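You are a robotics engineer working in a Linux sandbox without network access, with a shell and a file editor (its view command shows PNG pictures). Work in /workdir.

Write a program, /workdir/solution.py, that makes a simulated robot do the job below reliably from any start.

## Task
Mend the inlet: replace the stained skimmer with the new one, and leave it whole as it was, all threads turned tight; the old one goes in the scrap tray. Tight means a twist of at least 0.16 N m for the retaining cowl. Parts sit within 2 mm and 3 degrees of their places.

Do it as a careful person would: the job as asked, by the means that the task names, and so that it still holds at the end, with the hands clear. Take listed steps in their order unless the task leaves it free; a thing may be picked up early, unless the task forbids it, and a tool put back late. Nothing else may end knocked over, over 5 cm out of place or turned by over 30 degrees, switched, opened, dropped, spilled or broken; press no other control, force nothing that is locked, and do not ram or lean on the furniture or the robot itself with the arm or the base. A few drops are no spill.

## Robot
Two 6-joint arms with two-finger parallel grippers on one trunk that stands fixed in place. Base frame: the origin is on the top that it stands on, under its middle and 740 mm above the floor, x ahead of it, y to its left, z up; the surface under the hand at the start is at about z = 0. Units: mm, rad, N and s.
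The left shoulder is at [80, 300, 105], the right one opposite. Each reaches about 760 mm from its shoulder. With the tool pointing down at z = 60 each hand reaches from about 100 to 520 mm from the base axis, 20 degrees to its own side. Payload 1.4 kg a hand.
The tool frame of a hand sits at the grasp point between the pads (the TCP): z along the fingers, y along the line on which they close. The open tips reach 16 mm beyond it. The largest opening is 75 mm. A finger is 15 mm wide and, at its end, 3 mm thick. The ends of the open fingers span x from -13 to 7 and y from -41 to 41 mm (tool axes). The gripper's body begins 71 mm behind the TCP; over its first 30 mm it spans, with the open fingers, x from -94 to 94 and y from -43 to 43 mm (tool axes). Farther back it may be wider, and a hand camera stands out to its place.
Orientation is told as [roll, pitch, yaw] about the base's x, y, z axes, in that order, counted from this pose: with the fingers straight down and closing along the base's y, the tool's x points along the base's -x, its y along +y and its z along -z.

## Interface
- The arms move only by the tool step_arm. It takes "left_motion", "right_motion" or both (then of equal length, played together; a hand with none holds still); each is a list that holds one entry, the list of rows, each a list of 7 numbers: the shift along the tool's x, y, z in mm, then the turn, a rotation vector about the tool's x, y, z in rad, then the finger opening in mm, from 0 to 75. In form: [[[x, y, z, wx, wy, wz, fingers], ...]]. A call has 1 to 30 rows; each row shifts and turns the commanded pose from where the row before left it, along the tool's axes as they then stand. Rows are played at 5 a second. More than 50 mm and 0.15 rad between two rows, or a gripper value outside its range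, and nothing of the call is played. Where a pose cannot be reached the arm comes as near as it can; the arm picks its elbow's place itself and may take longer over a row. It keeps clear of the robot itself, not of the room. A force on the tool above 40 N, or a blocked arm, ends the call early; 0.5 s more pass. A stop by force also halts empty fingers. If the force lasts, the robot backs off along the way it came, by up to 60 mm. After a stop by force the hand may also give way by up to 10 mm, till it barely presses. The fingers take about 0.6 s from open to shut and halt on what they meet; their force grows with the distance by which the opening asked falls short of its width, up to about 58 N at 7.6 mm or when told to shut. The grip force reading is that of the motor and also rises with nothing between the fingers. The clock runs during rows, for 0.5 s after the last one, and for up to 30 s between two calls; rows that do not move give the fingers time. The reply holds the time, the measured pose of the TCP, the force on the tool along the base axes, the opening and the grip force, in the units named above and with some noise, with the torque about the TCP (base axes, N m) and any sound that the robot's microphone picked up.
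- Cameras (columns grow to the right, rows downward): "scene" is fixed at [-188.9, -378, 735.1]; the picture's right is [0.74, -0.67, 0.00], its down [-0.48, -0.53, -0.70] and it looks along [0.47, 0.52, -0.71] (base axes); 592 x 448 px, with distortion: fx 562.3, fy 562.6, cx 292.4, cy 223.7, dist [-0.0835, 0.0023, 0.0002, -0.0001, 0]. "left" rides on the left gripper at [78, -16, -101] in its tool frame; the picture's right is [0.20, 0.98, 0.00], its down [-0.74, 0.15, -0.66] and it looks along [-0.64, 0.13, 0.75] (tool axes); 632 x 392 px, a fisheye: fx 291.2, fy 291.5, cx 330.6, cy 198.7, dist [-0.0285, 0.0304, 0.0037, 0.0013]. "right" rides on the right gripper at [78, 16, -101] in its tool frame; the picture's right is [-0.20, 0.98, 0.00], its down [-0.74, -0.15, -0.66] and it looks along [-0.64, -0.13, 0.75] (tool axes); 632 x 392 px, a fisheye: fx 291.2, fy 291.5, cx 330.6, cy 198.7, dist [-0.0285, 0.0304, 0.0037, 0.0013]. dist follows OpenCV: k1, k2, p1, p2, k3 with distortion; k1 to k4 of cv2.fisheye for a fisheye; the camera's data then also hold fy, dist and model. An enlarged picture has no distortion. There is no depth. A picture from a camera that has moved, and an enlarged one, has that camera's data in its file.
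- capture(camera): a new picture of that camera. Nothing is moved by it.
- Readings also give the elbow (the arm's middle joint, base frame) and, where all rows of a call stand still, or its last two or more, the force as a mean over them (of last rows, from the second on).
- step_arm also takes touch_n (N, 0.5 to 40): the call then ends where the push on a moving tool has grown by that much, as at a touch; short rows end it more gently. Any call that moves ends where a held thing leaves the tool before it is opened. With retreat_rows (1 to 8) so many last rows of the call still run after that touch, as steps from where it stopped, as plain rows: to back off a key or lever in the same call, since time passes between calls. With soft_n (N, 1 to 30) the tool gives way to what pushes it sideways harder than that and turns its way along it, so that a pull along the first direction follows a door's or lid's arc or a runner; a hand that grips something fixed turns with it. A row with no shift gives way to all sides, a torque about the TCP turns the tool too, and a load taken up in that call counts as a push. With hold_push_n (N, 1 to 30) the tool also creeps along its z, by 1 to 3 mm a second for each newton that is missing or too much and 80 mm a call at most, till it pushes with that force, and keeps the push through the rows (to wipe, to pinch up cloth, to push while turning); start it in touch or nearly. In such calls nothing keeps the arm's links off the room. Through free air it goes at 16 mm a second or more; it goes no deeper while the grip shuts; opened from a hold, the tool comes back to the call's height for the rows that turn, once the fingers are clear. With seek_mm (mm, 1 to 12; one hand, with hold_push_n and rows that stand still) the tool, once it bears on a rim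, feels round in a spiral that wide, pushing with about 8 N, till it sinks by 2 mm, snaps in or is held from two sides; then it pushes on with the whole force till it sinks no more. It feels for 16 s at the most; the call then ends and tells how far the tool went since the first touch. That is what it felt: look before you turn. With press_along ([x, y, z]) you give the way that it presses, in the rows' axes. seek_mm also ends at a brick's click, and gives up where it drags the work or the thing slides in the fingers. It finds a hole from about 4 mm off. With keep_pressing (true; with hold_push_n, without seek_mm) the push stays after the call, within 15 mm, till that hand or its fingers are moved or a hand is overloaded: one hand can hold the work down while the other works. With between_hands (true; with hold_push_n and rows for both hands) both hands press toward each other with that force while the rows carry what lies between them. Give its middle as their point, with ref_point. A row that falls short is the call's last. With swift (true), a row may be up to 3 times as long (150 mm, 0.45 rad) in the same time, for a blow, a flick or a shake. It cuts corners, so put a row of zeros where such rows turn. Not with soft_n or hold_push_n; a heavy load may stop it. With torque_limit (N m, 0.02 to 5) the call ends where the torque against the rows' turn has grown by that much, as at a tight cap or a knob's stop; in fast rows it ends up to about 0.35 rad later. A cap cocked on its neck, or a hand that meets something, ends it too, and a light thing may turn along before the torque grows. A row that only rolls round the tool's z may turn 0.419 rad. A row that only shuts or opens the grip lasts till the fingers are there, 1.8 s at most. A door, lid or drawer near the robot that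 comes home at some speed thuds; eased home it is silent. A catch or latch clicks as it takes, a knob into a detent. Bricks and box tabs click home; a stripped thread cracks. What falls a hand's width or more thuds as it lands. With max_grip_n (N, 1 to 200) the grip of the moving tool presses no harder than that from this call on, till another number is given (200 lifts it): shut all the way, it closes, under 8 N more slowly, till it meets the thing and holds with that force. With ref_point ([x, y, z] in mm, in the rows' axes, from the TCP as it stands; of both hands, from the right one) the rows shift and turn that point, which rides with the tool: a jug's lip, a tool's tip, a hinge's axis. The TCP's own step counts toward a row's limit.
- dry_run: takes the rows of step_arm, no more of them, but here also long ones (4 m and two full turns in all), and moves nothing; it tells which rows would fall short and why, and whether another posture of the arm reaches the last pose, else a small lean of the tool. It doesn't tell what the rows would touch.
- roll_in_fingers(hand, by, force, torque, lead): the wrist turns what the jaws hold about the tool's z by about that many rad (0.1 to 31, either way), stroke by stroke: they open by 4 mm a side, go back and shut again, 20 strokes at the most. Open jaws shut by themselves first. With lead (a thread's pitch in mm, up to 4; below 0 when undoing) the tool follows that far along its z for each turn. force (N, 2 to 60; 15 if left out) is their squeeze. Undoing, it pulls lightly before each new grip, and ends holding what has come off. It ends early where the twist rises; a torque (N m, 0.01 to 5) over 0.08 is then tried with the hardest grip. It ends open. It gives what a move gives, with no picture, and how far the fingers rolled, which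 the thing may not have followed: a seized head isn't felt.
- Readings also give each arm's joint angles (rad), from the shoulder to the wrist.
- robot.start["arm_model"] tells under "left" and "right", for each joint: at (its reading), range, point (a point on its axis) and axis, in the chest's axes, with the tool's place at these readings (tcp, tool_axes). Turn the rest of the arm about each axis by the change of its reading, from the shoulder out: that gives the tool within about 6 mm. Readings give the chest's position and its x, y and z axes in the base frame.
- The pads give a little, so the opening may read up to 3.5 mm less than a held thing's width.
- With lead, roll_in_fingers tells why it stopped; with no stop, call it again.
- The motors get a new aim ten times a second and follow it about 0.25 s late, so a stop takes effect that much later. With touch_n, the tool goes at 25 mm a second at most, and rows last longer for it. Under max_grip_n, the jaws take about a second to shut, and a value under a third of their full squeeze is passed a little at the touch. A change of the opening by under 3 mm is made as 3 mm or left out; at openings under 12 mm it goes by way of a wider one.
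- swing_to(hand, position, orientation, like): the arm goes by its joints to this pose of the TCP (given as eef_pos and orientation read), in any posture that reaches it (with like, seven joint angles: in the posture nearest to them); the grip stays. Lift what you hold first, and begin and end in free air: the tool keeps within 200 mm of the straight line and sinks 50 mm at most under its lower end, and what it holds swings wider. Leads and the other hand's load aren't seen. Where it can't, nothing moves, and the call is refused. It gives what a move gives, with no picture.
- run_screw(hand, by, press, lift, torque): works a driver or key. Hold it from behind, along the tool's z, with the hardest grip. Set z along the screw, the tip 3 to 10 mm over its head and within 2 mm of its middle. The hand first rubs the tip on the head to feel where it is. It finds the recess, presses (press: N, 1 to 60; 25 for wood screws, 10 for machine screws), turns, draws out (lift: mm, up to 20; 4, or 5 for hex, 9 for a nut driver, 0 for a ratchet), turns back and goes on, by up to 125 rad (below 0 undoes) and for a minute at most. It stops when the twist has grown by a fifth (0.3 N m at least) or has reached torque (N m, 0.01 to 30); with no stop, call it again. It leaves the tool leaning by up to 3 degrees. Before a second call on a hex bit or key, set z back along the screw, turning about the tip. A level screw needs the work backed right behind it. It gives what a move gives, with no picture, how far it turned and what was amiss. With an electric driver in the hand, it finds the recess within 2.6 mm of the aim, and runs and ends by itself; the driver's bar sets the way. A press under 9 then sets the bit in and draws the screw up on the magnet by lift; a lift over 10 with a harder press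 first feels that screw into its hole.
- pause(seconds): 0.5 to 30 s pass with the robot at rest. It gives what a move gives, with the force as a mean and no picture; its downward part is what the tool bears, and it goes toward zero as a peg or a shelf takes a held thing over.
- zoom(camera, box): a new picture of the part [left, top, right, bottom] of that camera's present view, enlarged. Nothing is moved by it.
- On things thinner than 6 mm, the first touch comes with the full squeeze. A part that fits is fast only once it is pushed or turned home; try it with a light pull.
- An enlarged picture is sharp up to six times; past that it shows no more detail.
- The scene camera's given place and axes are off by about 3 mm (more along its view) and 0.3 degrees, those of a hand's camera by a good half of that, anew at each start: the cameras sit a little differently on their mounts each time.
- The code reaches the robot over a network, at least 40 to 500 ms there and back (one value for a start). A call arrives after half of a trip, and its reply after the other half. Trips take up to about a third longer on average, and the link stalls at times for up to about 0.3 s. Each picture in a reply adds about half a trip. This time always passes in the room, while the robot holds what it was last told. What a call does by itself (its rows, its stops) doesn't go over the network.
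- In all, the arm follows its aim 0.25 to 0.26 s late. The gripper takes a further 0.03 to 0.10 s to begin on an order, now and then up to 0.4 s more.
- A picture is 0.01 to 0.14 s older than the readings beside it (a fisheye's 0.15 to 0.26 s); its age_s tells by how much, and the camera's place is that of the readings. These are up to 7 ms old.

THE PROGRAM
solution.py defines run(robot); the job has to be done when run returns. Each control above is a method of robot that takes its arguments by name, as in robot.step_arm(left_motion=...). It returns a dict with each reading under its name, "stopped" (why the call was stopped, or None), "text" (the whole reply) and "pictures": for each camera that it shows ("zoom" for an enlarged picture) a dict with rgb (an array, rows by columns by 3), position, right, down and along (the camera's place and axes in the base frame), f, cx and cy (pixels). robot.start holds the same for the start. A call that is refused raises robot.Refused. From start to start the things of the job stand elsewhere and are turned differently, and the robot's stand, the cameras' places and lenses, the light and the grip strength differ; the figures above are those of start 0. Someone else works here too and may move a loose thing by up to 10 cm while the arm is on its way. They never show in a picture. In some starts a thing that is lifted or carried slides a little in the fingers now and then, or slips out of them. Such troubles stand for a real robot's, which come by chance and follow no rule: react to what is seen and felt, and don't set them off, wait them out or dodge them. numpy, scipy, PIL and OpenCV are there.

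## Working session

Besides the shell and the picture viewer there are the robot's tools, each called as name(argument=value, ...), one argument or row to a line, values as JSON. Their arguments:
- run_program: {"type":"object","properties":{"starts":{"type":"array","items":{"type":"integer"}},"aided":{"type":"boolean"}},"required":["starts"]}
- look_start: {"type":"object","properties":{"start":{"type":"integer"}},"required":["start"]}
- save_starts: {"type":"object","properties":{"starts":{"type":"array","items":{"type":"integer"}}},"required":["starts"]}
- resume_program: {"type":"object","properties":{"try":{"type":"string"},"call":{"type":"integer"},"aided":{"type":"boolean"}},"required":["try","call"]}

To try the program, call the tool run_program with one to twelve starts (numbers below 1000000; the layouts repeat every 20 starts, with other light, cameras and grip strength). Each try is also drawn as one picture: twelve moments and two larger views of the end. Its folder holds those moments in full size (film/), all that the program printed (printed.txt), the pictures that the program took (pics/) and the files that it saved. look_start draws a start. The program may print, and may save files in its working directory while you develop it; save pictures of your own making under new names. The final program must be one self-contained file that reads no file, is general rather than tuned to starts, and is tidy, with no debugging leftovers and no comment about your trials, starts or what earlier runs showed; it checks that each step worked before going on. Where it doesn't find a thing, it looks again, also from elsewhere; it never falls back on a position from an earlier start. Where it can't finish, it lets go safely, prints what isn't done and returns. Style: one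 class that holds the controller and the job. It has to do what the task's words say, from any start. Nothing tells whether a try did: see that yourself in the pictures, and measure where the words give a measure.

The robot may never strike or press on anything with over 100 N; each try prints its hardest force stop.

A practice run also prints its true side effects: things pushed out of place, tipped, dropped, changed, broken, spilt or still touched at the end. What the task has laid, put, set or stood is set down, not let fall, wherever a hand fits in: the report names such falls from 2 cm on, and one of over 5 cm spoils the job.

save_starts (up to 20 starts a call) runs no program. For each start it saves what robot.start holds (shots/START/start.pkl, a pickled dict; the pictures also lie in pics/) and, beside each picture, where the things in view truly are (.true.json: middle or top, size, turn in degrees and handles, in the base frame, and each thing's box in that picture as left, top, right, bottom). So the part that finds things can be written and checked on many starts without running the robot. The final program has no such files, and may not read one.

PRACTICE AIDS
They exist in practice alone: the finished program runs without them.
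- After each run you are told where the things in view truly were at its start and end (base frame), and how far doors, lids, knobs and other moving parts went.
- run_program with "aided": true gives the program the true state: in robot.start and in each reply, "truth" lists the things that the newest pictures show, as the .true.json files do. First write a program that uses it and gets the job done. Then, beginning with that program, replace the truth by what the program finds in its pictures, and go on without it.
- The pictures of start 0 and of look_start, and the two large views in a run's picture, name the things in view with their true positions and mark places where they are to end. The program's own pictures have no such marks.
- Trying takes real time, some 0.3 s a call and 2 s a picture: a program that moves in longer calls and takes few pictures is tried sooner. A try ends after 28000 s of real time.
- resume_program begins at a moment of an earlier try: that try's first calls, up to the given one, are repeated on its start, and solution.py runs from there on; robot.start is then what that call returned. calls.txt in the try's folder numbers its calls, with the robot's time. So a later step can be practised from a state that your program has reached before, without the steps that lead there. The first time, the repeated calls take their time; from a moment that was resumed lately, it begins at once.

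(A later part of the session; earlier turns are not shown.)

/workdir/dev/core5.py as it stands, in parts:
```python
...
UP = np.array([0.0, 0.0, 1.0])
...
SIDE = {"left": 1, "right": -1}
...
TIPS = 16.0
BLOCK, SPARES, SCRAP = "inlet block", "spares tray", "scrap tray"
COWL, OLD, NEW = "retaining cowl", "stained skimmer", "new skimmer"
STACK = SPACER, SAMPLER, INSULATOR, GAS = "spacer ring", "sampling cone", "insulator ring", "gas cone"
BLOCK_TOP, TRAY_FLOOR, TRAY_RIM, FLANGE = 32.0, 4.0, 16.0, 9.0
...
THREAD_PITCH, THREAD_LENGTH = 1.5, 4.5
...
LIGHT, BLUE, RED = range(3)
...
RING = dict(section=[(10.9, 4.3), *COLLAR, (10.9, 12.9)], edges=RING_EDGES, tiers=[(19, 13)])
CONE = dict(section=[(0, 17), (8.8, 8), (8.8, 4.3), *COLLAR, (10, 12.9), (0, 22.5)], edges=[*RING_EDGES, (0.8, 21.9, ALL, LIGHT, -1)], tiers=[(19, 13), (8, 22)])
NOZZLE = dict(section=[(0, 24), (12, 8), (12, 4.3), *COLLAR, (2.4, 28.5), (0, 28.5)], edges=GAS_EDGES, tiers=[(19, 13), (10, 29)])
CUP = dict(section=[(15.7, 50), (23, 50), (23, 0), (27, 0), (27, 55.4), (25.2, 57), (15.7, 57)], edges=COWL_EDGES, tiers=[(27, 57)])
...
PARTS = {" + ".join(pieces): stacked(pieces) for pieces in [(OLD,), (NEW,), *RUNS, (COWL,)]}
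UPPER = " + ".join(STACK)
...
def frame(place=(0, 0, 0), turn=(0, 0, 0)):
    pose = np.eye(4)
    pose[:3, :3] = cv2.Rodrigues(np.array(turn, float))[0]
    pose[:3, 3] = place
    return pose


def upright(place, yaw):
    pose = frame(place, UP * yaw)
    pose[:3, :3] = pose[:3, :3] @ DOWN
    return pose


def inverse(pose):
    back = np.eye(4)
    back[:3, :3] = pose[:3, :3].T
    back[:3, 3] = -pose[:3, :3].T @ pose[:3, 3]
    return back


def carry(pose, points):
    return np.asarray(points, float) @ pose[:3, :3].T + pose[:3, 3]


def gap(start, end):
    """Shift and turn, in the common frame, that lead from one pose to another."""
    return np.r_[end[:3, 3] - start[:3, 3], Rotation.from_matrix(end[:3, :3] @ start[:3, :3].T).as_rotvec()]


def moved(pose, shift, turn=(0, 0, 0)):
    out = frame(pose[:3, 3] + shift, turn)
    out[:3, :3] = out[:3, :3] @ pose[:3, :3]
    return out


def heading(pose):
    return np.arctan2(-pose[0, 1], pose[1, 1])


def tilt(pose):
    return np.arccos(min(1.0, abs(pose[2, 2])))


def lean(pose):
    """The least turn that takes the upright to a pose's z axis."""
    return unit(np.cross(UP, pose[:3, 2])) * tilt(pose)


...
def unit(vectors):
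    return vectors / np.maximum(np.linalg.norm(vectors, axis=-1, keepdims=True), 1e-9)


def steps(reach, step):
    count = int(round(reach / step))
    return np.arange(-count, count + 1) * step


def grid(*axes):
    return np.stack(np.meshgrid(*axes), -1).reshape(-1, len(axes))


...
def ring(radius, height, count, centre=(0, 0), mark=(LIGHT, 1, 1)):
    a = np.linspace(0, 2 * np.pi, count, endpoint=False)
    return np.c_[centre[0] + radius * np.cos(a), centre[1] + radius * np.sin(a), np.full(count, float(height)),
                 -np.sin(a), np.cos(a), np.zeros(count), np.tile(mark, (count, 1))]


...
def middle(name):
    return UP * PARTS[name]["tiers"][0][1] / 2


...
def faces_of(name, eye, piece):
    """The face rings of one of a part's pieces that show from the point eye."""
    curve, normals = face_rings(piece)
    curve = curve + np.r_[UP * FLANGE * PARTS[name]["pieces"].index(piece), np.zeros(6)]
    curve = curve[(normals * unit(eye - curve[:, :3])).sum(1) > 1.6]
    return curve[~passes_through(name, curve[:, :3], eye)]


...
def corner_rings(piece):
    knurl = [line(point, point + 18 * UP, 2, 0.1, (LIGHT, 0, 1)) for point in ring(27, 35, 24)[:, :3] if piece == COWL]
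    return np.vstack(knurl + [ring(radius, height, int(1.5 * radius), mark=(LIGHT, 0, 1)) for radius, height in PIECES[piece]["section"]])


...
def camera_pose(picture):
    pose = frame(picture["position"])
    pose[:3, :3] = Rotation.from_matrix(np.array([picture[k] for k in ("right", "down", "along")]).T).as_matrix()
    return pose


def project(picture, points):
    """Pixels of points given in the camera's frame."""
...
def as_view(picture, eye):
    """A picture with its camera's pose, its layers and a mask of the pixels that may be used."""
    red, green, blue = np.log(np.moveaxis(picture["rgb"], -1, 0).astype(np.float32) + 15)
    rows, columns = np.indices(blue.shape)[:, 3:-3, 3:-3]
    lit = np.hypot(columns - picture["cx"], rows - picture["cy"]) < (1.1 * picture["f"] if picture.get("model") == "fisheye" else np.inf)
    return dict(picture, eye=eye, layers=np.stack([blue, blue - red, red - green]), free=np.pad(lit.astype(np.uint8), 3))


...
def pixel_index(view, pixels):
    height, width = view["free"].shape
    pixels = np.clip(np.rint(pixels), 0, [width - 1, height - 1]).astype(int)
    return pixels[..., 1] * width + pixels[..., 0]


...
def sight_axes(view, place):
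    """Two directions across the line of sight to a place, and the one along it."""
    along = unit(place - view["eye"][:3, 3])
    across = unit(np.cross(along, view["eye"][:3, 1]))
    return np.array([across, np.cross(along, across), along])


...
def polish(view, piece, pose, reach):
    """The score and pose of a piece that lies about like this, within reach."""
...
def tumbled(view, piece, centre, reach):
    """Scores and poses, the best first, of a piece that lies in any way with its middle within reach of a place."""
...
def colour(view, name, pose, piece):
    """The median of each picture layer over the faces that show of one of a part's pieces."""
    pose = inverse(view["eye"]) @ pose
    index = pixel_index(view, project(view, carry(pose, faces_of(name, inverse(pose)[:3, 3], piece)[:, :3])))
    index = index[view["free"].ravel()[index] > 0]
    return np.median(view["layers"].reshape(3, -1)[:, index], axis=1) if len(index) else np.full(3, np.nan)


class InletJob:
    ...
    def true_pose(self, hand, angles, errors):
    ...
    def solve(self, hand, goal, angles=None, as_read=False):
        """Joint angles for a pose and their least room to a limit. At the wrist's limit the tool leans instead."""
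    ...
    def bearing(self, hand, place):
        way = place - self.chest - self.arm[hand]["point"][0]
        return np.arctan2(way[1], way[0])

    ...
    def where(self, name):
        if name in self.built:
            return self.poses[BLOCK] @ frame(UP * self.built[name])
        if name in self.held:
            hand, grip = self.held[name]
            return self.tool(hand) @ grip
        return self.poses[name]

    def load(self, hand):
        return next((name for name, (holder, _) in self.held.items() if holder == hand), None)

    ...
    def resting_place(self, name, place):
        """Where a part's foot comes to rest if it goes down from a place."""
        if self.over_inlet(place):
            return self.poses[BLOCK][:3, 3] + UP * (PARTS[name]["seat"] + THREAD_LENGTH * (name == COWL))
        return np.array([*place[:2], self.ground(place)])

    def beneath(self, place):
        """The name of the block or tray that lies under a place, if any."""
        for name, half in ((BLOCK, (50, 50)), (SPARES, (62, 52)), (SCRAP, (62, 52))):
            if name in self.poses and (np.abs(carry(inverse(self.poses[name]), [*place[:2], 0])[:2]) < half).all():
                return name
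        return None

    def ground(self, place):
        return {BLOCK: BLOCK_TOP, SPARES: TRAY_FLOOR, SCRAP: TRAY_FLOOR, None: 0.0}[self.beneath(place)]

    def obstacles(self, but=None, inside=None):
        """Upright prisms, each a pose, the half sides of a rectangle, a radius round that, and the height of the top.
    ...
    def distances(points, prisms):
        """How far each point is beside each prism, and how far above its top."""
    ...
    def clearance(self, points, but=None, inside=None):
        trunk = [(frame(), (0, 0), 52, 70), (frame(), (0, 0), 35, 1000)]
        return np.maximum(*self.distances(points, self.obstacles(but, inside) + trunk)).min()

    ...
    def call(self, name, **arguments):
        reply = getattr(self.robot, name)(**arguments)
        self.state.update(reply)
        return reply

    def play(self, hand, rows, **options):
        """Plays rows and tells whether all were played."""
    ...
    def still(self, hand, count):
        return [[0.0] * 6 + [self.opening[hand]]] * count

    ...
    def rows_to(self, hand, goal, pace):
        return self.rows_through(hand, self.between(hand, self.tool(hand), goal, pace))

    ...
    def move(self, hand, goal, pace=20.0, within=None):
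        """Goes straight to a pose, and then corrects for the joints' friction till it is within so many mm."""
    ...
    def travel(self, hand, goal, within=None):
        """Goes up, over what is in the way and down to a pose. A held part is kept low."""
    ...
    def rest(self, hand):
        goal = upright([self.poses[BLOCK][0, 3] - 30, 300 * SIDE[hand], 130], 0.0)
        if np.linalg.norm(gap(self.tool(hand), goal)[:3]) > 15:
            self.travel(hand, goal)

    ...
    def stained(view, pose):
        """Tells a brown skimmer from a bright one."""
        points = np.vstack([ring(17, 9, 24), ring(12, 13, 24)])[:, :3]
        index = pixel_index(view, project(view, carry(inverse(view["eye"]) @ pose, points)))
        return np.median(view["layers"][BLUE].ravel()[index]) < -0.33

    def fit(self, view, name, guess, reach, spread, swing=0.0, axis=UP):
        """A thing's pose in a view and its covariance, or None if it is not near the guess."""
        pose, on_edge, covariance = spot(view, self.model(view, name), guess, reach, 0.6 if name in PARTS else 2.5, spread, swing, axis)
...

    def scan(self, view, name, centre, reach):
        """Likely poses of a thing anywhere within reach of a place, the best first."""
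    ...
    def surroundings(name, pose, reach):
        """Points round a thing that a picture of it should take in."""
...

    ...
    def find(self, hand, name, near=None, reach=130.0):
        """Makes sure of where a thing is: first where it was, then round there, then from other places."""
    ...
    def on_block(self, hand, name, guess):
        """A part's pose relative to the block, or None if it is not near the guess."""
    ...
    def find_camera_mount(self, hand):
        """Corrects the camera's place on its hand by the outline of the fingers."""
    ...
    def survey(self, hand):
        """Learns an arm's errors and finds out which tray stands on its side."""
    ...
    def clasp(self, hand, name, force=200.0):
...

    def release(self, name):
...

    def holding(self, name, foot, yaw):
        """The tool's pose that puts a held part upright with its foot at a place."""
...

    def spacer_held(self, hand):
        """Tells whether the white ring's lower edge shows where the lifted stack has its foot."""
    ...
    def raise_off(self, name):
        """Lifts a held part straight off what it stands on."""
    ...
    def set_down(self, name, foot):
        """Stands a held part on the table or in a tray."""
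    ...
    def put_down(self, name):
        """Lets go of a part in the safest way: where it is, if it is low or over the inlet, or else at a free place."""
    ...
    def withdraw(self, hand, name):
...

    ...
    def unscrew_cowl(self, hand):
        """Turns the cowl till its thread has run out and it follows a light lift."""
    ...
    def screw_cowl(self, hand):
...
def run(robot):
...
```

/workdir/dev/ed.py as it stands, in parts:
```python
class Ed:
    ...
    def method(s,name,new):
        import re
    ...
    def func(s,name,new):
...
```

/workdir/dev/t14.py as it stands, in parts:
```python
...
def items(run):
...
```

View /workdir/pics/m.png

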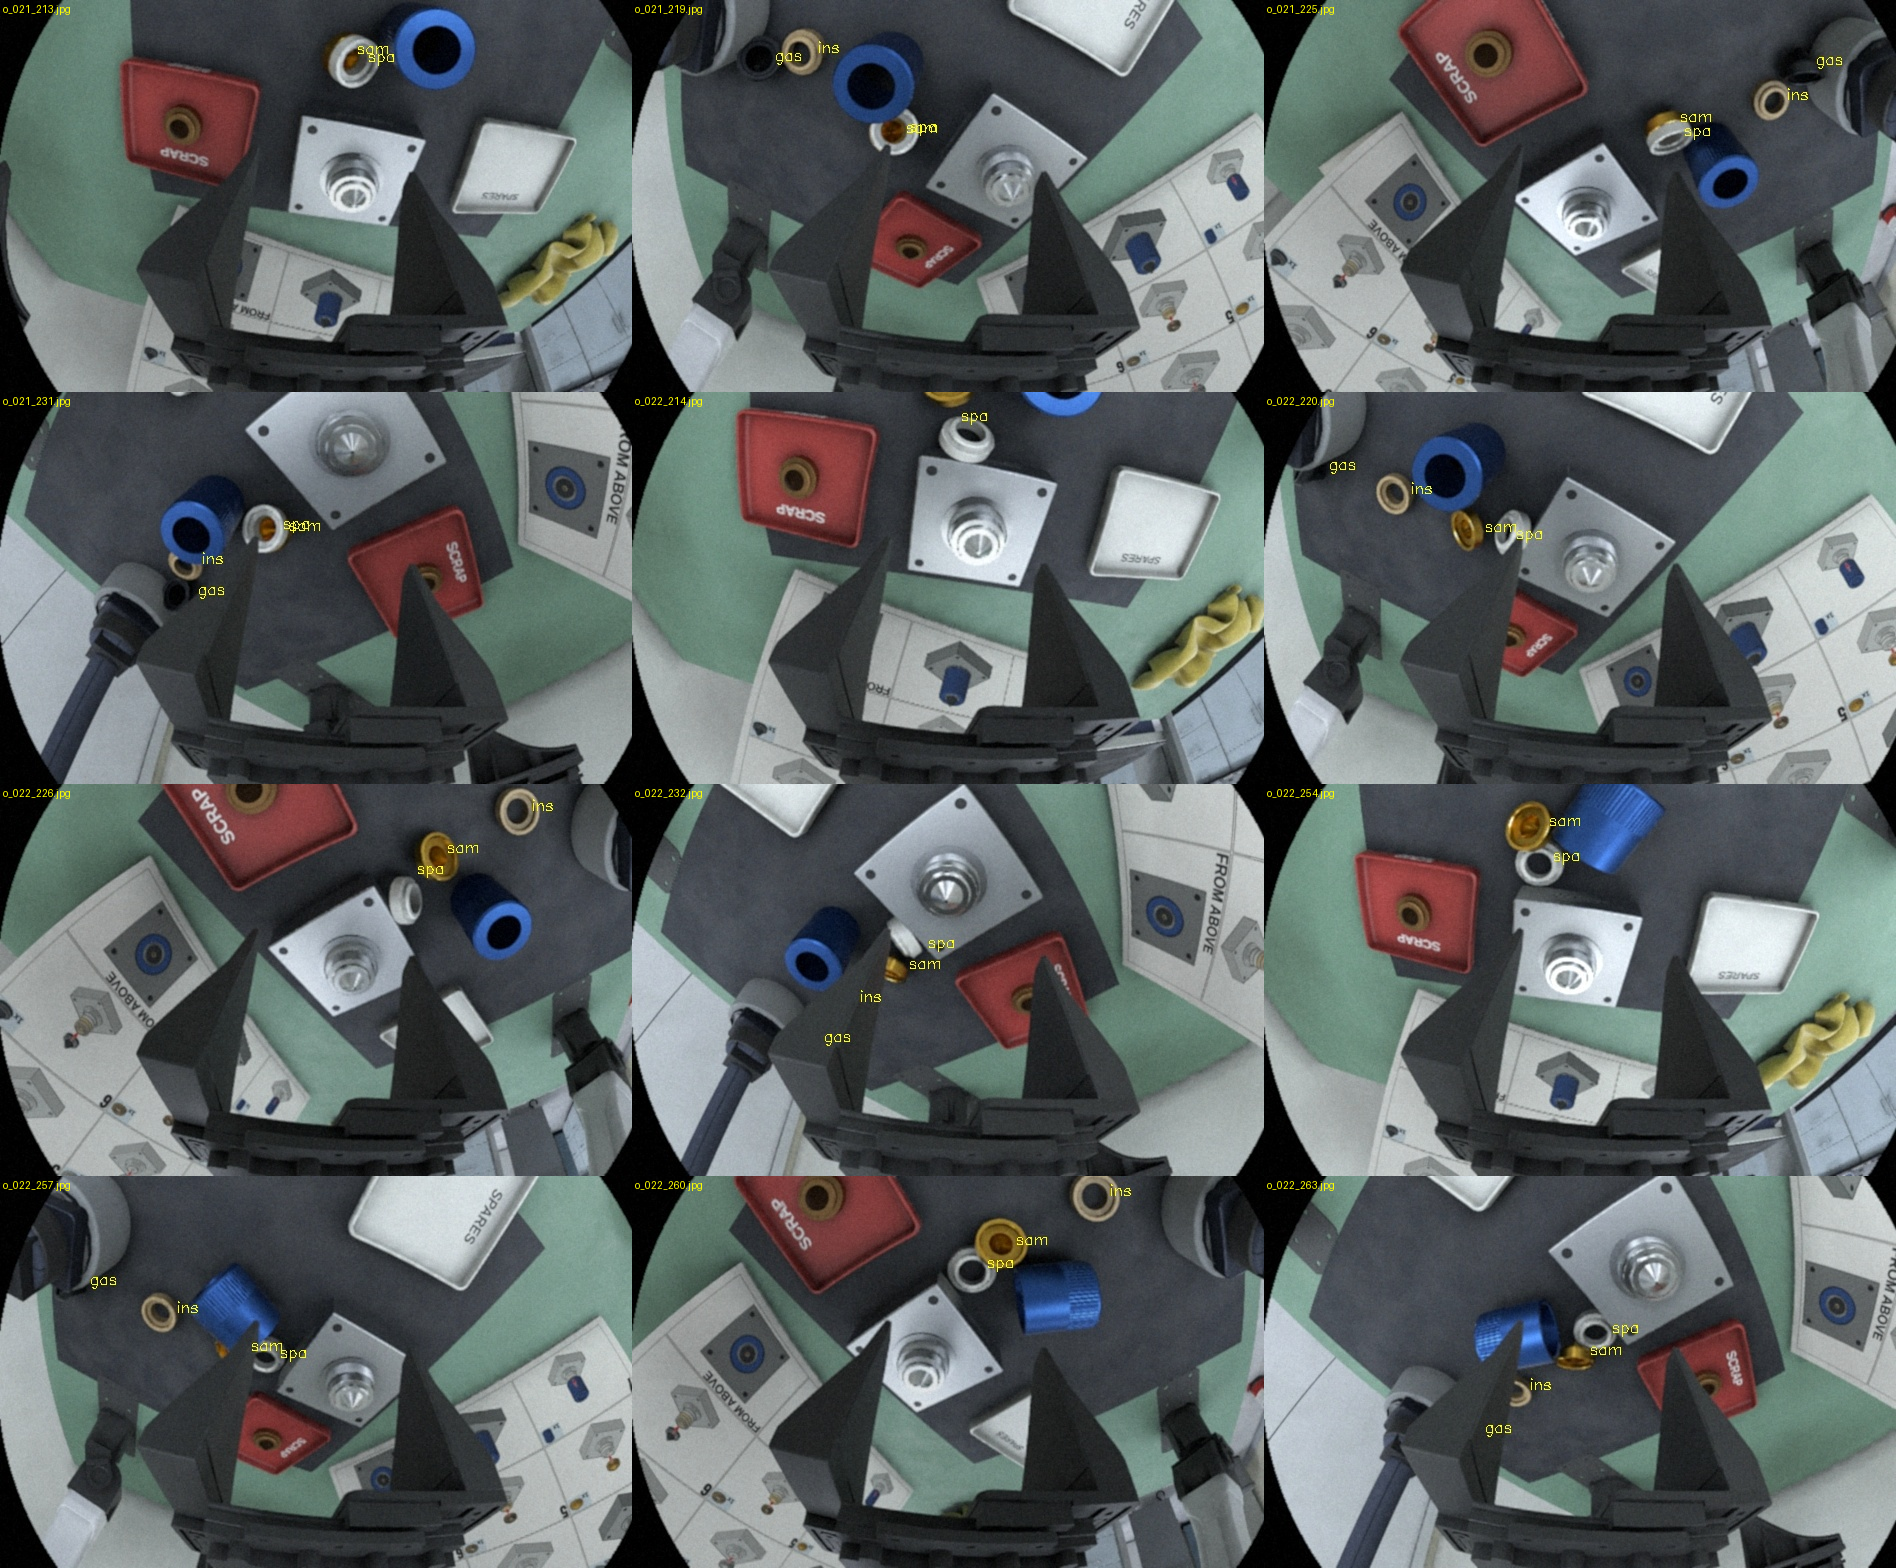

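```bash
cd /workdir/dev; cp core5.py core5_a.py; cat > /tmp/ed1.py <<'EOF'
import sys; sys.path.insert(0,'/workdir/dev')
from ed import Ed
with Ed() as rep:
    # ---- tables
    rep('''# Seat is the height of a piece's foot on the block. Its colour stands out in a picture layer with a sign, and lies in a range of blue.
PIECES = {
    OLD: dict(CONE, seat=44.0, contrast=(BLUE, -1), blue=(-9, -0.33), grasp=18.0),
    NEW: dict(CONE, seat=44.0, contrast=(LIGHT, 1), blue=(-0.33, 0.4), opening=48.0),
    SPACER: dict(RING, seat=53.0, contrast=(LIGHT, 1), blue=(-0.3, 0.4)),
    SAMPLER: dict(CONE, seat=62.0, contrast=(BLUE, -1), blue=(-9, -0.5)),
    INSULATOR: dict(RING, seat=71.0, contrast=(BLUE, -1), blue=(-0.8, -0.1)),
    GAS: dict(NOZZLE, seat=80.0, contrast=(LIGHT, -1), blue=(-0.3, 0.4)),
    COWL: dict(CUP, seat=36.0, contrast=(BLUE, 1), blue=(0.3, 9), grasp=22.0, opening=70.0),
}''','''# Seat is the height of a piece's foot on the block. It stands out in a picture layer with a sign, and has a range of light and of blue.
PIECES = {
    OLD: dict(CONE, seat=44.0, contrast=(BLUE, -1), hue=[(0, 9), (-9, -0.33)], grasp=18.0),
    NEW: dict(CONE, seat=44.0, contrast=(LIGHT, 1), hue=[(0, 9), (-0.33, 0.6)], opening=48.0),
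    SPACER: dict(RING, seat=53.0, contrast=(LIGHT, 1), hue=[(4.6, 9), (-0.26, 0.3)]),
    SAMPLER: dict(CONE, seat=62.0, contrast=(BLUE, -1), hue=[(0, 9), (-9, -0.33)]),
    INSULATOR: dict(RING, seat=71.0, contrast=(BLUE, -1), hue=[(4.0, 9), (-0.75, -0.14)]),
    GAS: dict(NOZZLE, seat=80.0, contrast=(LIGHT, -1), hue=[(0, 4.8), (-0.3, 0.35)]),
    COWL: dict(CUP, seat=36.0, contrast=(BLUE, 1), hue=[(0, 9), (0.35, 9)], grasp=22.0, opening=70.0, play=12.0),
}''')
    rep('''    Grasp is the height of the TCP over its foot, and opening that of the fingers that go round it.
''','''    Grasp is the height of the TCP over its foot, play how far it may slide from there, and opening that of the fingers round it.
''')
    rep('{"grasp": 17.5, "opening": 54.0}','{"grasp": 17.5, "play": 4.5, "opening": 54.0}')
    rep.func('lean','')
    rep.func('colour','''
def of_hue(view, piece, points):
    """For those of the points that show in a view, whether they have a piece's colour there."""
    index = pixel_index(view, project(view, carry(inverse(view["eye"]), points)))
    values = view["layers"][:2].reshape(2, -1).T[index[view["free"].ravel()[index] > 0]]
    low, high = np.transpose(PIECES[piece]["hue"])
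    return ((low < values) & (values < high)).all(1)


def colours_match(view, name, pose):
    eye = carry(inverse(pose), view["eye"][:3, 3])
    matches = [of_hue(view, piece, carry(pose, faces_of(name, eye, piece)[:, :3])) for piece in PARTS[name]["pieces"]]
    return all(match.sum() >= 0.45 * len(match) for match in matches)


def blobs(view, piece, centre, reach):
    """Places on the table, the likeliest first, where something of a piece's size stands out as that piece would."""
    (layer, sign), span = PIECES[piece]["contrast"], steps(reach, 4.0)
    places = grid(span, span, [0]) + [*centre[:2], 0] + middle(piece)
    index = pixel_index(view, project(view, carry(inverse(view["eye"]), places))).reshape(len(span), -1)
    seen, plan, size = view["free"].ravel()[index].astype(np.float32), view["layers"][layer].ravel()[index], PIECES[piece]["tiers"][0][0] / 8
    near, wide = (cv2.GaussianBlur(plan * seen, (0, 0), blur) / (cv2.GaussianBlur(seen, (0, 0), blur) + 1e-6) for blur in (size, 2.5 * size))
    score = (sign * (near - wide) * seen).ravel()
    while score.max() > 0.1:
        place = places[score.argmax()]
        score[np.linalg.norm(places - place, axis=1) < 14 * size] = 0
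        yield place


def triangulate(piece, sightings):
    """The pose of a piece that was seen in two views, or None if they are too alike or disagree."""
    centres = [carry(pose, middle(piece)) for _, pose in sightings]
    axes = [sight_axes(view, centre) * [[1], [1], [0.25]] for (view, _), centre in zip(sightings, centres)]
    centre, miss = np.linalg.lstsq(np.vstack(axes), np.concatenate([rows @ centre for rows, centre in zip(axes, centres)]), rcond=None)[:2]
    first, second = (pose for _, pose in sightings)
    if miss[0] > 12 or first[:3, 2] @ second[:3, 2] < 0.975 or unit(axes[0][2]) @ unit(axes[1][2]) > 0.985:
        return None
    pose = moved(first, 0, np.cross(first[:3, 2], second[:3, 2]) / 2)
    return moved(pose, centre - carry(pose, middle(piece)))
''')
    rep('''        self.held = {}
        self.hand_at''','''        self.held = {}
        self.astray = {}
        self.hand_at''')
    # ---- what is where
    rep.method('over_inlet','''
    def lose(self, name):
        """Notes that a part's pieces may now lie anywhere round where it was."""
        self.astray.update(dict.fromkeys(PARTS[name]["pieces"], self.where(name)[:3, 3]))
        for known in (self.held, self.built, self.poses):
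            known.pop(name, None)

    def loose(self):
        return [name for name in self.poses if name in PARTS and name not in self.held and name not in self.built]

    def hand_for(self, name):
        return self.hand_at[SCRAP if name == OLD else SPARES]

    def scrapped(self):
        return OLD in self.loose() and self.beneath(carry(self.poses[OLD], middle(OLD))) == SCRAP
''')
    rep.method('resting_place','''
    def on_inlet(self, name):
        """The pose of a part that has dropped straight onto what is built."""
        pieces = sum(len(PARTS[part]["pieces"]) for part in self.built)
        return self.poses[BLOCK] @ frame(UP * (PARTS[COWL]["seat"] + THREAD_LENGTH if name == COWL else PARTS[NEW]["seat"] + FLANGE * pieces))
''')
    rep('''        for name in (*self.built, *self.poses):
            if name in PARTS and name != but and name not in self.held:
                pose = self.where(name)
                prisms += [(pose, (0, 0), radius, pose[2, 3] + top) for radius, top in PARTS[name]["tiers"]]
            elif name in (SPARES, SCRAP):
                walls = ((82, 0, (20, 92)), (-82, 0, (20, 92)), (0, 72, (102, 20)), (0, -72, (102, 20)))
                prisms += [(self.poses[name] @ frame([x, y, 0]), half, 0, TRAY_RIM)
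                           for x, y, half in (walls if name == inside else [(0, 0, (65, 55))])]
        return prisms
''','''        for name in {*self.built, *self.poses} - {but, BLOCK, *self.held}:
            pose = self.where(name)
            if name in (SPARES, SCRAP):
                walls = ((82, 0, (20, 92)), (-82, 0, (20, 92)), (0, 72, (102, 20)), (0, -72, (102, 20)))
                prisms += [(pose @ frame([x, y, 0]), half, 0, TRAY_RIM) for x, y, half in (walls if name == inside else [(0, 0, (65, 55))])]
            elif stands(pose):
                prisms += [(pose, (0, 0), radius, pose[2, 3] + top) for radius, top in PARTS[name]["tiers"]]
            else:
                corners, centre = carry(pose, corner_rings(name)[:, :3]), carry(pose, middle(name))
                prisms.append((frame(centre), (0, 0), np.linalg.norm((corners - centre)[:, :2], axis=1).max(), corners[:, 2].max()))
        return prisms
''')
    rep('''def wrap(angle''','''def stands(pose):
    return pose[2, 2] > 0.993


def wrap(angle''')
    rep('''for share in (0.4, 1)]
        return np.vstack(points)''','''for share in (0.4, 1)]
                points.append(carry(grip, corner_rings(PARTS[name]["pieces"][0])[::2, :3]))
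        return np.vstack(points)''')
    rep.method('choose_yaw','''
    def rise_to_clear(self, points, margin, but=None, inside=None):
        """How far points have to go up to be clear by a margin of the table and of all that is on it."""
        beside, above = self.distances(points, self.obstacles(but, inside))
        return margin - min(points[:, 2].min() - TRAY_FLOOR * (inside in (SPARES, SCRAP)), above[beside < margin].min(initial=np.inf))

    def strain(self, hand, pose):
        """How badly an arm gets to a pose, in mm of clearance that it is worth."""
        angles, room = self.solve(hand, pose)
        return 100 * max(0.0, 0.15 - room) + 60 * tilt(inverse(pose) @ self.true_pose(hand, angles, self.errors[hand]))

    def choose_yaw(self, hand, places, name=None, wish=None, square_to=None):
        """The yaw with the most room for the hand, open round a part, at these places, and its merit in mm of clearance."""
        wish = self.yaw(hand, self.tool(hand)) if wish is None else wish
        hull, rated = self.hull(hand, PARTS[name]["opening"] if name else 75.0, laden=name not in self.held), []
        yaws = self.bearing(hand, places[0]) + steps(1.75, 0.175)
        if square_to is not None:
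            yaws = np.unique(np.round((yaws - square_to) / (np.pi / 6))) * np.pi / 6 + square_to
        for yaw in yaws:
            poses = [upright(place, yaw) for place in places]
            merit = min(14.0, *(self.clearance(carry(pose, hull), name, self.beneath(pose[:3, 3])) for pose in poses))
            merit -= sum(self.strain(hand, pose) for pose in poses)
            rated.append((merit - abs(yaw - wish), yaw, merit))
        return max(rated)[1:]
''')
    rep('''            if name not in self.built:
                self.poses[name] = frame(self.resting_place(name, self.where(name)[:3, 3]))
            del self.held[name]
''','''            if name in self.built:
                del self.held[name]
            else:
                self.lose(name)
''')
    rep.method('safe_height','''
    def safe_height(self, hand, pose, margin):
        return pose[2, 3] + self.rise_to_clear(carry(pose, self.hull(hand, max(self.opening[hand], self.state[hand + "_width"]))), margin)
''')
    rep('''    def travel(self, hand, goal, within=None):
        """Goes up, over what is in the way and down to a pose. A held part is kept low."""
        margin, pace, floor = (7.0, 10.0, 0.0) if self.load(hand) else (10.0, 20.0, 90.0)
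''','''    def travel(self, hand, goal, margin=7.0):
        """Goes up, over what is in the way and down to a pose. A held part is kept low, by this margin."""
        margin, pace, floor = (margin, 10.0, 0.0) if self.load(hand) else (10.0, 20.0, 90.0)
''')
    rep('''        if within or heights[-1] > goal[2, 3] + 1:
            self.move(hand, goal, 0.6 * pace, within)''','''        if heights[-1] > goal[2, 3] + 1:
            self.move(hand, goal, 0.6 * pace)''')
    rep('''    # ---- seeing
''','''    def make_way_for(self, hand):
        self.rest("left" if hand == "right" else "right")

    def hover(self, hand, place, wish=0.0):
        """Brings a hand's camera over a place, as near as the room allows. Tells whether the arm gets there."""
        place = np.array([np.clip(place[0], 165, self.poses[BLOCK][0, 3] + 20), place[1], 100 if self.load(hand) else 135])
        yaw, merit = self.choose_yaw(hand, [place], wish=wish)
        if merit > -15:
            self.make_way_for(hand)
            self.opening[hand] = 0.0 if self.load(hand) else 75.0
            self.travel(hand, upright(place, yaw))
        return merit > -15

    # ---- seeing

    def scene(self):
        picture = self.call("capture", camera="scene")["pictures"]["scene"]
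        return as_view(picture, camera_pose(picture))
''')
    rep('''            picture = self.call("capture", camera="scene")["pictures"]["scene"]
            view = as_view(picture, camera_pose(picture))
''','''            view = self.scene()
''')
    rep.method('stained','')
    rep('''        if name in (OLD, NEW) and self.stained(view, pose) != (name == OLD):
            return None, None
        share, count = (0.45, 30) if name in PARTS else (0.6, 20) if name == BLOCK else (0.65, 45) if name == SPARES else (0.75, 30)
''','''        share, count = (0.45, 30) if name in PARTS else (0.6, 20) if name == BLOCK else (0.65, 45) if name == SPARES else (0.75, 30)
        doubtful = name in PARTS and PARTS[name]["pieces"][0] in self.astray
        if (doubtful or name in (OLD, NEW)) and not colours_match(view, name, pose) or doubtful and on_edge.mean() < 0.62:
            return None, None
''')
    rep.method('observe','''
    def observe(self, hand, name, guess=None, reach=8.0):
        """Looks closely at where a thing should stand and notes its pose if it is there."""
        name = BLOCK if name in self.built else name
        guess = self.where(name) if guess is None else guess
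        view = self.view(hand, self.surroundings(name, guess, reach))
        if name in PARTS:
            pose, _ = self.fit(view, name, guess, reach, [2, 2, 2, 0.01, 0.01, 1e-4])
        else:
            pose, _ = self.fit(view, name, guess, reach, [3, 3, 2.5, 0.002, 0.002, 0.05], swing=0.15)
        if pose is None or abs(pose[2, 3] - guess[2, 3]) > (6 if name in PARTS else 9):
            return False
        self.poses[name] = frame(pose[:3, 3], UP * heading(pose))
        return True
''')
    rep.method('fit_leaning','')
    rep.method('search_here','''
    def search_here(self, hand, name, centre, reach):
        guesses = self.scan(self.view(hand), name, centre, reach)
        if name not in PARTS:
            return any(self.observe(hand, name, guess, 12.0) for guess in guesses)
        guesses = [frame([*guess[:2, 3], self.ground(guess[:3, 3])]) for guess in guesses]
        return any(self.observe(hand, name, guess) for guess in guesses + [self.on_inlet(name)] * bool(self.astray))
''')
    rep('''            place = np.array([np.clip(centre[0] + x, 165, self.poses[BLOCK][0, 3] + 20), centre[1] + y, 100 if self.load(hand) else 135])
            yaw, merit = self.choose_yaw(hand, [place], wish=0.0)
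            if merit > -15:
                self.opening[hand] = 0.0 if self.load(hand) else 75.0
                self.travel(hand, upright(place, yaw))
                if self.search_here(hand, name, centre, reach):
                    return
        raise''','''            if self.hover(hand, centre + [x, y, 0]) and self.search_here(hand, name, centre, reach):
                return
        if name in self.loose():
            self.lose(name)
        raise''')
    rep('''.max() < 4.5 and tilt(grip) < 0.09''','''.max() < PARTS[name]["play"] and tilt(grip) < 0.09''')
    rep('''    # ---- finding the inlet and''','''    def seated(self, hand, name):
        seat = frame(UP * PARTS[name]["seat"])
        pose = self.on_block(hand, name, seat)
        return pose is not None and np.linalg.norm(pose[:3, 3] - seat[:3, 3]) < 2.2 and tilt(pose) < 0.04

    # ---- finding the inlet and''')
    # ---- taking and placing
    rep.method('straddle','''
    def straddle(self, hand, name, yaw=None):
        """Brings the open fingers down on either side of a part, looking at it all the way."""
        part = PARTS[name]
        low, high = part["grasp"], part["tiers"][-1][1] + TIPS + 12

        def above(height):
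            return upright(self.where(name)[:3, 3] + UP * height, turn)

        self.make_way_for(hand)
        for _ in range(5):
            if name == NEW and self.beneath(self.poses[NEW][:3, 3]) == SPARES:
                self.find_spare()
            first, turn = self.where(name)[:3, 3], yaw
            self.opening[hand] = part["opening"]
            if yaw is None:
                guide = UPPER if name == UPPER else self.beneath(first)
                turn = self.choose_yaw(hand, [first + UP * low, first + UP * (low + 25)], name, None, heading(self.where(guide)) if guide else None)[0]
            self.travel(hand, above(high))
            self.find(hand, name)
            for height, within in ((low + 13, 1.3), (low, 1.0)):
                if np.linalg.norm(self.where(name)[:3, 3] - first) > 10:
                    break
                self.move(hand, above(height), 8.0, within)
                if not self.observe(hand, name, reach=5.0):
                    break
            else:
                if np.linalg.norm(gap(self.tool(hand), above(low))[:3]) > 1.3:
                    self.move(hand, above(low), 4.0, 1.0)
                return
        raise RuntimeError(f"the fingers do not get round the {name}")
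''')
    rep('''        tool, pose = self.tool(hand), self.where(name)
        self.held[name] = (hand, inverse(tool) @ frame(pose[:3, 3], lean(pose)) @ frame(turn=UP * heading(tool)))''',
        '''        tool = self.tool(hand)
        self.held[name] = (hand, inverse(tool) @ frame(self.where(name)[:3, 3], UP * heading(tool)))''')
    rep('''    def spacer_held(self, hand):
        """Tells whether the white ring's lower edge shows where the lifted stack has its foot."""
        pose = self.where(UPPER)
        view = self.view(hand, self.surroundings(UPPER, pose, 8.0))''','''    def spacer_held(self, name):
        """Tells whether the white ring's lower edge shows where a lifted stack has its foot."""
        pose = self.where(name)
        view = self.view(self.held[name][0], self.surroundings(name, pose, 8.0))''')
    rep('''        if tilt(self.where(name)) > 0.06:
            rise = UP * (2 + PARTS[name]["tiers"][0][0] * np.sin(tilt(self.where(name))))
            self.move(hand, moved(self.tool(hand), rise), 3.0)
            foot = foot + rise
''','')
    rep('''        if name == UPPER and not self.spacer_held(hand):
            self.put_down(name)
            self.poses[name] = moved(self.poses[name], 0, 0.2 * UP)
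            raise RuntimeError("the spacer ring stayed behind")''','''        if PARTS[name]["pieces"][:2] == STACK[:2] and not self.spacer_held(name):
            raise RuntimeError(f"the {SPACER} stayed behind")''')
    rep.method('pick','''
    def pick(self, name):
        hand = self.hand_for(name)
        self.straddle(hand, name)
        self.clasp(hand, name)
        self.raise_off(name)
''')
    rep('''        standing = self.observe(hand, name)
        self.withdraw(hand, name)
        if not standing:
            self.find(hand, name)
''','''        standing = self.observe(hand, name, frame(foot, UP * yaw))
        self.withdraw(hand, name)
        if not standing:
            self.lose(name)
            raise RuntimeError(f"the {name} does not stand where it was put")
''')
    rep.method('put_down','')
    rep.method('free_place','''
    def free_place(self, name, view=None):
        """A place on the near side of the block where a held part and the open hand have room, and where a view shows nothing."""
        block, radius = self.poses[BLOCK][:3, 3], PARTS[name]["tiers"][0][0]
        first, wish = (125.0, -0.5) if name == COWL else (100.0, 0.2)
        toward = np.arctan2(-block[1], -block[0])
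        rated = []
        for distance, angle in grid(first + np.arange(0, 61, 15.0), toward + steps(1.2, 0.15)):
            foot = np.array([block[0] + distance * np.cos(angle), block[1] + distance * np.sin(angle), 0.0])
            room = self.clearance(ring(radius, 0, 12, foot[:2])[:, :3] - 100 * UP, name)
            clutter = 0.0 if view is None else 200 * unevenness(view, foot + grid(steps(radius + 15, 3), steps(radius + 15, 3), [10]))
            rated.append((min(room, 45.0) - clutter - 0.2 * distance - 12 * abs(angle - toward - wish), tuple(foot)))
        hands = {self.held[name][0], self.hand_for(name)}
        for _, foot in sorted(rated, reverse=True)[:30]:
            if all(self.choose_yaw(hand, [foot + UP * PARTS[name]["grasp"]], name)[1] > 9 for hand in hands):
                return np.array(foot)
        raise RuntimeError(f"there is no free place for the {name}")
''')
    rep('''def blobs(view''','''def unevenness(view, points):
    return view["layers"].reshape(3, -1)[:, pixel_index(view, project(view, carry(inverse(view["eye"]), points)))].std(1).max()


def blobs(view''')
    rep.method('put_aside','')
    rep.method('fit_part','''
    def fit_part(self, name):
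        hand = self.hand_for(name)
        self.pick(name)
        self.seat(name, PARTS[name]["seat"])
        self.release(name)
        seated = self.seated(hand, name)
        self.withdraw(hand, name)
        if not seated:
            self.lose(name)
            raise RuntimeError(f"the {name} does not sit in its place")
        del self.poses[name]
        self.built[name] = PARTS[name]["seat"]
''')
    rep.method('scrap_skimmer','')
    rep('''            self.pick(hand, COWL)
''','''            self.pick(COWL)
''')
    i=rep.s.index('    # ---- the job'); j=rep.s.index('def run(robot)')
    rep.s=rep.s[:i]+'''    # ---- putting things right after a slip

    def suspects(self, view, piece):
        """Places in a view where the middle of a piece may be: at round things and at things of its colour."""
        centre, eye = self.astray[piece], view["eye"][:3, 3]
        rounds = [carry(pose, middle(piece)) for pose in self.scan(view, piece, centre, 190.0)]
        marks = sum(zip_longest(rounds, islice(blobs(view, piece, centre, 260.0), 4)), ())
        places = []
        for mark in (mark for mark in marks if mark is not None):
            ray = eye + (mark - eye) * (eye[2] - np.arange(80.0, 0, -2)[:, None]) / (eye[2] - mark[2])
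            places.append(next(point for point in ray if point[2] < self.ground(point) + middle(piece)[2] + 6))
        taken = []
        for place in [*places, carry(self.on_inlet(piece), middle(piece))]:
            match = of_hue(view, piece, place + grid(steps(15, 3), steps(15, 3), [0]))
            if match.sum() > 20 and place[0] < self.poses[BLOCK][0, 3] + 90 and all(np.linalg.norm(place - other) > 9 for other in taken):
                taken.append(place)
                yield place

    def credible(self, view, piece, pose):
        """Tells whether a piece could lie so: it has its colour there, is above the table and is not where another is known to be."""
        others = [carry(self.where(name), middle(part) + UP * FLANGE * number)
                  for name in (*self.built, *self.loose()) for number, part in enumerate(PARTS[name]["pieces"])]
        apart = piece == COWL or all(np.linalg.norm(carry(pose, middle(piece)) - other) > 6 for other in others)
        return apart and carry(pose, corner_rings(piece)[:, :3])[:, 2].min() > -10 and colours_match(view, piece, pose)

    def close_view(self, hand, piece, centre):
        return self.view(hand, centre + np.vstack([np.eye(3), -np.eye(3)]) * (PIECES[piece]["tiers"][0][0] * 1.5 + 18))

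    def gather_clues(self, hand, piece):
        """Ways in which a piece may lie, each as score, piece, pose and the view that shows it."""
        clues = []
        for place in self.suspects(self.view(hand), piece):
            view = self.close_view(hand, piece, place)
            clues += [(score, piece, pose, view) for score, pose in tumbled(view, piece, place, 12.0)
                      if score > 0.3 and self.credible(view, piece, pose)][:3]
            if any(score > 0.55 for score, *_ in clues):
                break
        return clues

    def confirm(self, hand, clues):
        """Notes the poses of those pieces whose clues hold from this new side, the surest first."""
        found = []
        for score, piece, pose, earlier in clues:
            view = self.close_view(hand, piece, carry(pose, middle(piece)))
            again, seen = polish(view, piece, pose, 8.0)
            pose = triangulate(piece, [(earlier, pose), (view, seen)])
            if again > 0.3 and score + again > 0.8 and pose is not None:
                found.append((score + again, piece, pose, view))
        for _, piece, pose, view in sorted(found, key=lambda clue: -clue[0]):
            if piece in self.astray and self.credible(view, piece, pose):
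                height = carry(pose, corner_rings(piece)[:, :3])[:, 2].min() - self.ground(carry(pose, middle(piece)))
                pose = moved(pose, -UP * height * (abs(height) < 5))
                self.poses[piece] = frame(pose[:3, 3]) if stands(pose) else pose
                del self.astray[piece]

    def seek(self):
        """Looks round for the pieces that are astray, till all are found or one that was found has to be taken up first."""
        clues = []
        for number, yaw in enumerate([0.0, -1.3, 0.8, -2.4] * 4):
            if not self.astray or number > 3 and self.awkward():
                return
            piece, centre = next(iter(self.astray.items()))
            place = clues[0][2][:3, 3] if number % 2 and clues else centre + [*ROUND[number // 2], 0]
            hand = self.hand_at[SPARES if place[1] * SIDE[self.hand_at[SPARES]] > -70 else SCRAP]
            if not self.hover(hand, place, yaw * SIDE[hand]):
                continue
            self.observe(hand, BLOCK)
            for name, part in PARTS.items():
                if len(part["pieces"]) > 1 and {*part["pieces"]} <= {*self.astray} and self.search_here(hand, name, centre, 190.0):
                    self.astray = {piece: place for piece, place in self.astray.items() if piece not in part["pieces"]}
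            self.confirm(hand, [clue for clue in clues if clue[1] in self.astray][:10])
            clues = [clue for clue in clues if clue[1] in self.astray and clue[0] > 0.45][:3] * (number % 2 == 0)
            clues = sorted(clues + [clue for piece in self.astray for clue in self.gather_clues(hand, piece)], key=lambda clue: -clue[0])

    def awkward(self):
        """The loose parts that their hand cannot take as they lie, or that lie on the block or on something else."""
        names = []
        for name in self.loose():
            foot = self.poses[name][:3, 3]
            if name == OLD and self.scrapped():
                continue
            if (not stands(self.poses[name]) or foot[2] > TRAY_FLOOR + 4
                    or self.choose_yaw(self.hand_for(name), [foot + UP * PARTS[name]["grasp"]], name)[1] < 0):
                names.append(name)
        return names

    def rate_slanted(self, hand, pose, hull, name):
        """The merit of a pose of the hand by the room round it. The leaflet leans back behind the block."""
        points = carry(pose, hull)
        leaflet = self.poses[BLOCK][0, 3] + 70 - (points @ [1, 0, -0.3]).max()
        return 3 * min(6.0, leaflet, self.clearance(points, name, self.beneath(pose[:3, 3]))) - self.strain(hand, pose)

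    def holds_on(self, name):
        """Ways to take a part however it lies, each as merit, name, hand and the tool's pose. The best lean toward its upright."""
        pose = self.poses[name]
        centre, hull = carry(pose, middle(PARTS[name]["pieces"][0])), self.hull(None, PARTS[name]["opening"])
        for yaw, slant in grid(np.arctan2(pose[1, 2], pose[0, 2]) + np.arange(12) * np.pi / 6, steps(SLANT, SLANT / 5)):
            tool = upright(centre, yaw) @ frame(turn=[0, slant, 0]) @ frame([0, 0, 5 - TIPS])
            if abs(tool[:3, 1] @ pose[:3, 2]) < 0.2:
                rise = max(0.0, self.rise_to_clear(carry(tool, hull), 1.5, name, self.beneath(centre)))
                merit = -5 * max(0.0, rise - 4.5) - 25 * max(0.2, np.arccos(-tool[:3, 2] @ pose[:3, 2] * 0.9999)) - 4 * abs(slant)
                tool = moved(tool, UP * min(rise, 8.0))
                yield from ((merit + self.rate_slanted(hand, tool, hull, name), name, hand, tool) for hand in SIDE)

    def take_up(self, name, hand, tool):
        """Takes a part with the tool at this pose. What lies close by may be moved too, and is to be looked for anew."""
        pose = self.poses[name]
        self.make_way_for(hand)
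        self.opening[hand] = PARTS[name]["opening"]
        self.travel(hand, moved(tool, 40 * UP))
        self.move(hand, moved(tool, 15 * UP), 8.0, 1.5)
        for other in self.loose():
            if np.linalg.norm(self.poses[other][:3, 3] - pose[:3, 3]) < 45:
                self.lose(other)
        with suppress(RuntimeError):
            self.move(hand, tool, 3.0, 1.5)
        self.held[name] = (hand, inverse(self.tool(hand)) @ pose)
        self.grip(hand, 0)
        self.astray = {piece: place for piece, place in self.astray.items() if piece not in PARTS[name]["pieces"]}

    def unload(self, name):
        """Puts whatever a hand holds of a part on a free place, as nearly upright as the hand can lean, to be looked at anew."""
        hand, grip = self.held[name]
        tool = self.tool(hand)
        self.move(hand, moved(tool, UP * max(10.0, self.safe_height(hand, tool, 20.0) - tool[2, 3])), 4.0)
        foot, hull, rated = self.free_place(name, self.scene()), self.hull(hand, PARTS[name]["opening"]), []
        wanted = np.arctan2(grip[0, 2], -grip[2, 2])
        for yaw, slant in grid(self.bearing(hand, foot) + steps(2.1, 0.3), np.clip(wanted, -SLANT, SLANT) * np.linspace(0, 1, 6)):
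            tool = upright(foot, yaw) @ frame(turn=[0, slant, 0])
            tool = moved(tool, foot - carry(tool @ grip, middle(name)))
            tool = moved(tool, -UP * carry(tool, hull)[:, 2].min())
            turning = abs(yaw - self.yaw(hand, self.tool(hand)))
            rated.append((self.rate_slanted(hand, tool, hull, name) - 25 * abs(wanted - slant) - 0.5 * turning, tool))
        tool = max(rated, key=lambda item: item[0])[1]
        self.travel(hand, moved(tool, 30 * UP), 20.0)
        for _ in range(2):
            self.play(hand, self.rows_to(hand, moved(tool, -UP), 2.0), touch_n=5.0)
        self.play(hand, self.still(hand, 6), hold_push_n=5.0, press_along=[*map(float, -tool[2, :3])])
        self.lose(name)
        self.grip(hand, PARTS[name]["opening"])
        self.move(hand, moved(self.tool(hand), 50 * UP), 8.0)

    def empty_hands(self):
        for name in list(self.held):
            if name in self.built:
                self.release(name)
            else:
                self.unload(name)

    def check_inlet(self):
        """Tells whether the uppermost of the open inlet's parts still sits in its place."""
        if COWL in self.built or not self.built:
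            return True
        hand, top = self.hand_at[SPARES], max(self.built, key=self.built.get)
        if any(self.hover(hand, self.poses[BLOCK][:3, 3], yaw * SIDE[hand]) and self.seated(hand, top) for yaw in (0.0, -1.3)):
            return True
        self.lose(top)
        return False

    def recover(self):
        """Empties the hands, finds what has fallen and stands it where it can be taken again."""
        for _ in range(14):
            self.empty_hands()
            self.seek()
            holds = [hold for name in self.awkward() for hold in self.holds_on(name)]
            if holds:
                self.take_up(*max(holds, key=lambda hold: hold[0])[1:])
            elif self.check_inlet():
                if self.astray:
                    raise RuntimeError(f"the {' and the '.join(self.astray)} cannot be found")
                return
        raise RuntimeError("the parts cannot all be stood up")

    # ---- the job

    def find_spare(self):
        hand = self.hand_at[SPARES]
        self.make_way_for(hand)
        self.travel(hand, upright(self.poses[SPARES][:3, 3] * [1, 1, 0] + [-20, 0, 110], 0.0))
        self.find(hand, SPARES)
        self.find(hand, NEW, None if NEW in self.poses else self.poses[SPARES])

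    def remove_cowl(self):
        if COWL in self.built:
            self.unscrew_cowl(self.hand_for(COWL))
            self.set_down(COWL, self.free_place(COWL))

    def remove_stack(self):
        if UPPER in self.built:
            self.pick(UPPER)
            self.set_down(UPPER, self.free_place(UPPER))

    def scrap_skimmer(self):
        if self.scrapped():
            return
        hand = self.hand_for(OLD)
        self.pick(OLD)
        for _ in range(4):
            centre = self.poses[SCRAP][:3, 3] * [1, 1, 0]
            yaw = self.choose_yaw(hand, [centre + UP * (TRAY_FLOOR + PARTS[OLD]["grasp"])], OLD, wish=0.0)[0]
            self.travel(hand, self.holding(OLD, centre + 40 * UP, yaw))
            self.find(hand, SCRAP)
            if np.linalg.norm(self.poses[SCRAP][:2, 3] - centre[:2]) < 20:
                break
        self.set_down(OLD, self.poses[SCRAP][:3, 3] + UP * TRAY_FLOOR)
        self.find(hand, SCRAP)
        if not self.scrapped():
            raise RuntimeError(f"the {OLD} is not in the {SCRAP}")

    def build(self, *pieces):
        """Fits those of the pieces that are not on the block, in their order."""
        for piece in pieces:
            for name in self.loose():
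                if PARTS[name]["pieces"][0] == piece:
                    self.fit_part(name)

    def close_inlet(self):
        self.build(NEW, *STACK)
        self.screw_cowl(self.hand_for(COWL))

    def insist(self, step):
        """Does a step. After trouble things are put right, and it is tried again."""
        for attempt in range(TRIES):
            try:
                if attempt:
                    self.recover()
                return step()
            except RuntimeError as trouble:
                if attempt == TRIES - 1:
                    raise
                print(f"Trying again: {trouble}.")

    def let_go(self):
        for _ in range(2):
            with suppress(RuntimeError, self.robot.Refused):
                self.empty_hands()
        for hand in SIDE:
            with suppress(RuntimeError, self.robot.Refused):
                if BLOCK in self.poses and not self.load(hand):
                    self.rest(hand)

    def mend(self):
        plan = [("find the inlet", self.find_inlet),
                ("look round with the right hand", lambda: self.survey("right")),
                ("look round with the left hand", lambda: self.survey("left")),
                ("find the new skimmer", self.find_spare),
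                ("take the cowl off", self.remove_cowl),
                ("take the rings and cones off", self.remove_stack),
                ("put the stained skimmer in the scrap tray", self.scrap_skimmer),
                ("fit the new skimmer", lambda: self.build(NEW)),
                ("fit the rings and cones", lambda: self.build(NEW, *STACK)),
                ("screw the cowl on tight", self.close_inlet)]
        for hand in SIDE:
            self.find_camera_mount(hand)
        try:
            while plan:
                self.insist(plan[0][1])
                plan.pop(0)
        except (RuntimeError, self.robot.Refused) as trouble:
            print(f"Stopped: {trouble}. Not done: {'; '.join(words for words, _ in plan)}.")
        self.let_go()
        if not plan:
            print("The inlet is mended.")


'''+rep.s[j:]
    rep('from functools import cache\n','from functools import cache\nfrom itertools import islice, zip_longest\n')
    rep('''TURNING_GRIP = 30.0
''','''TURNING_GRIP = 30.0
SLANT = 0.75
TRIES = 7
# Where to look from for a fallen piece, as offsets from the place where it was lost.
ROUND = [(0, 0), (-90, 0), (-40, 90), (-40, -90), (-130, 60), (-130, -60), (30, 170), (30, -170)]
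''')
EOF
python3 /tmp/ed1.py && python3 -m pyflakes core5.py; wc -l core5.py; grep -n "travel(.*,.*,.*)" core5.py | grep -v upright | head -20
```

```text
1564 core5.py
761:    def travel(self, hand, goal, margin=7.0):
1133:        self.travel(hand, self.holding(name, foot + 12 * UP, yaw))
1179:            self.travel(hand, self.holding(name, axis + UP * (top + 7), yaw))
1407:        self.travel(hand, moved(tool, 40 * UP))
1432:        self.travel(hand, moved(tool, 30 * UP), 20.0)
1498:            self.travel(hand, self.holding(OLD, centre + 40 * UP, yaw))
python3.13: No module named pyflakes
```

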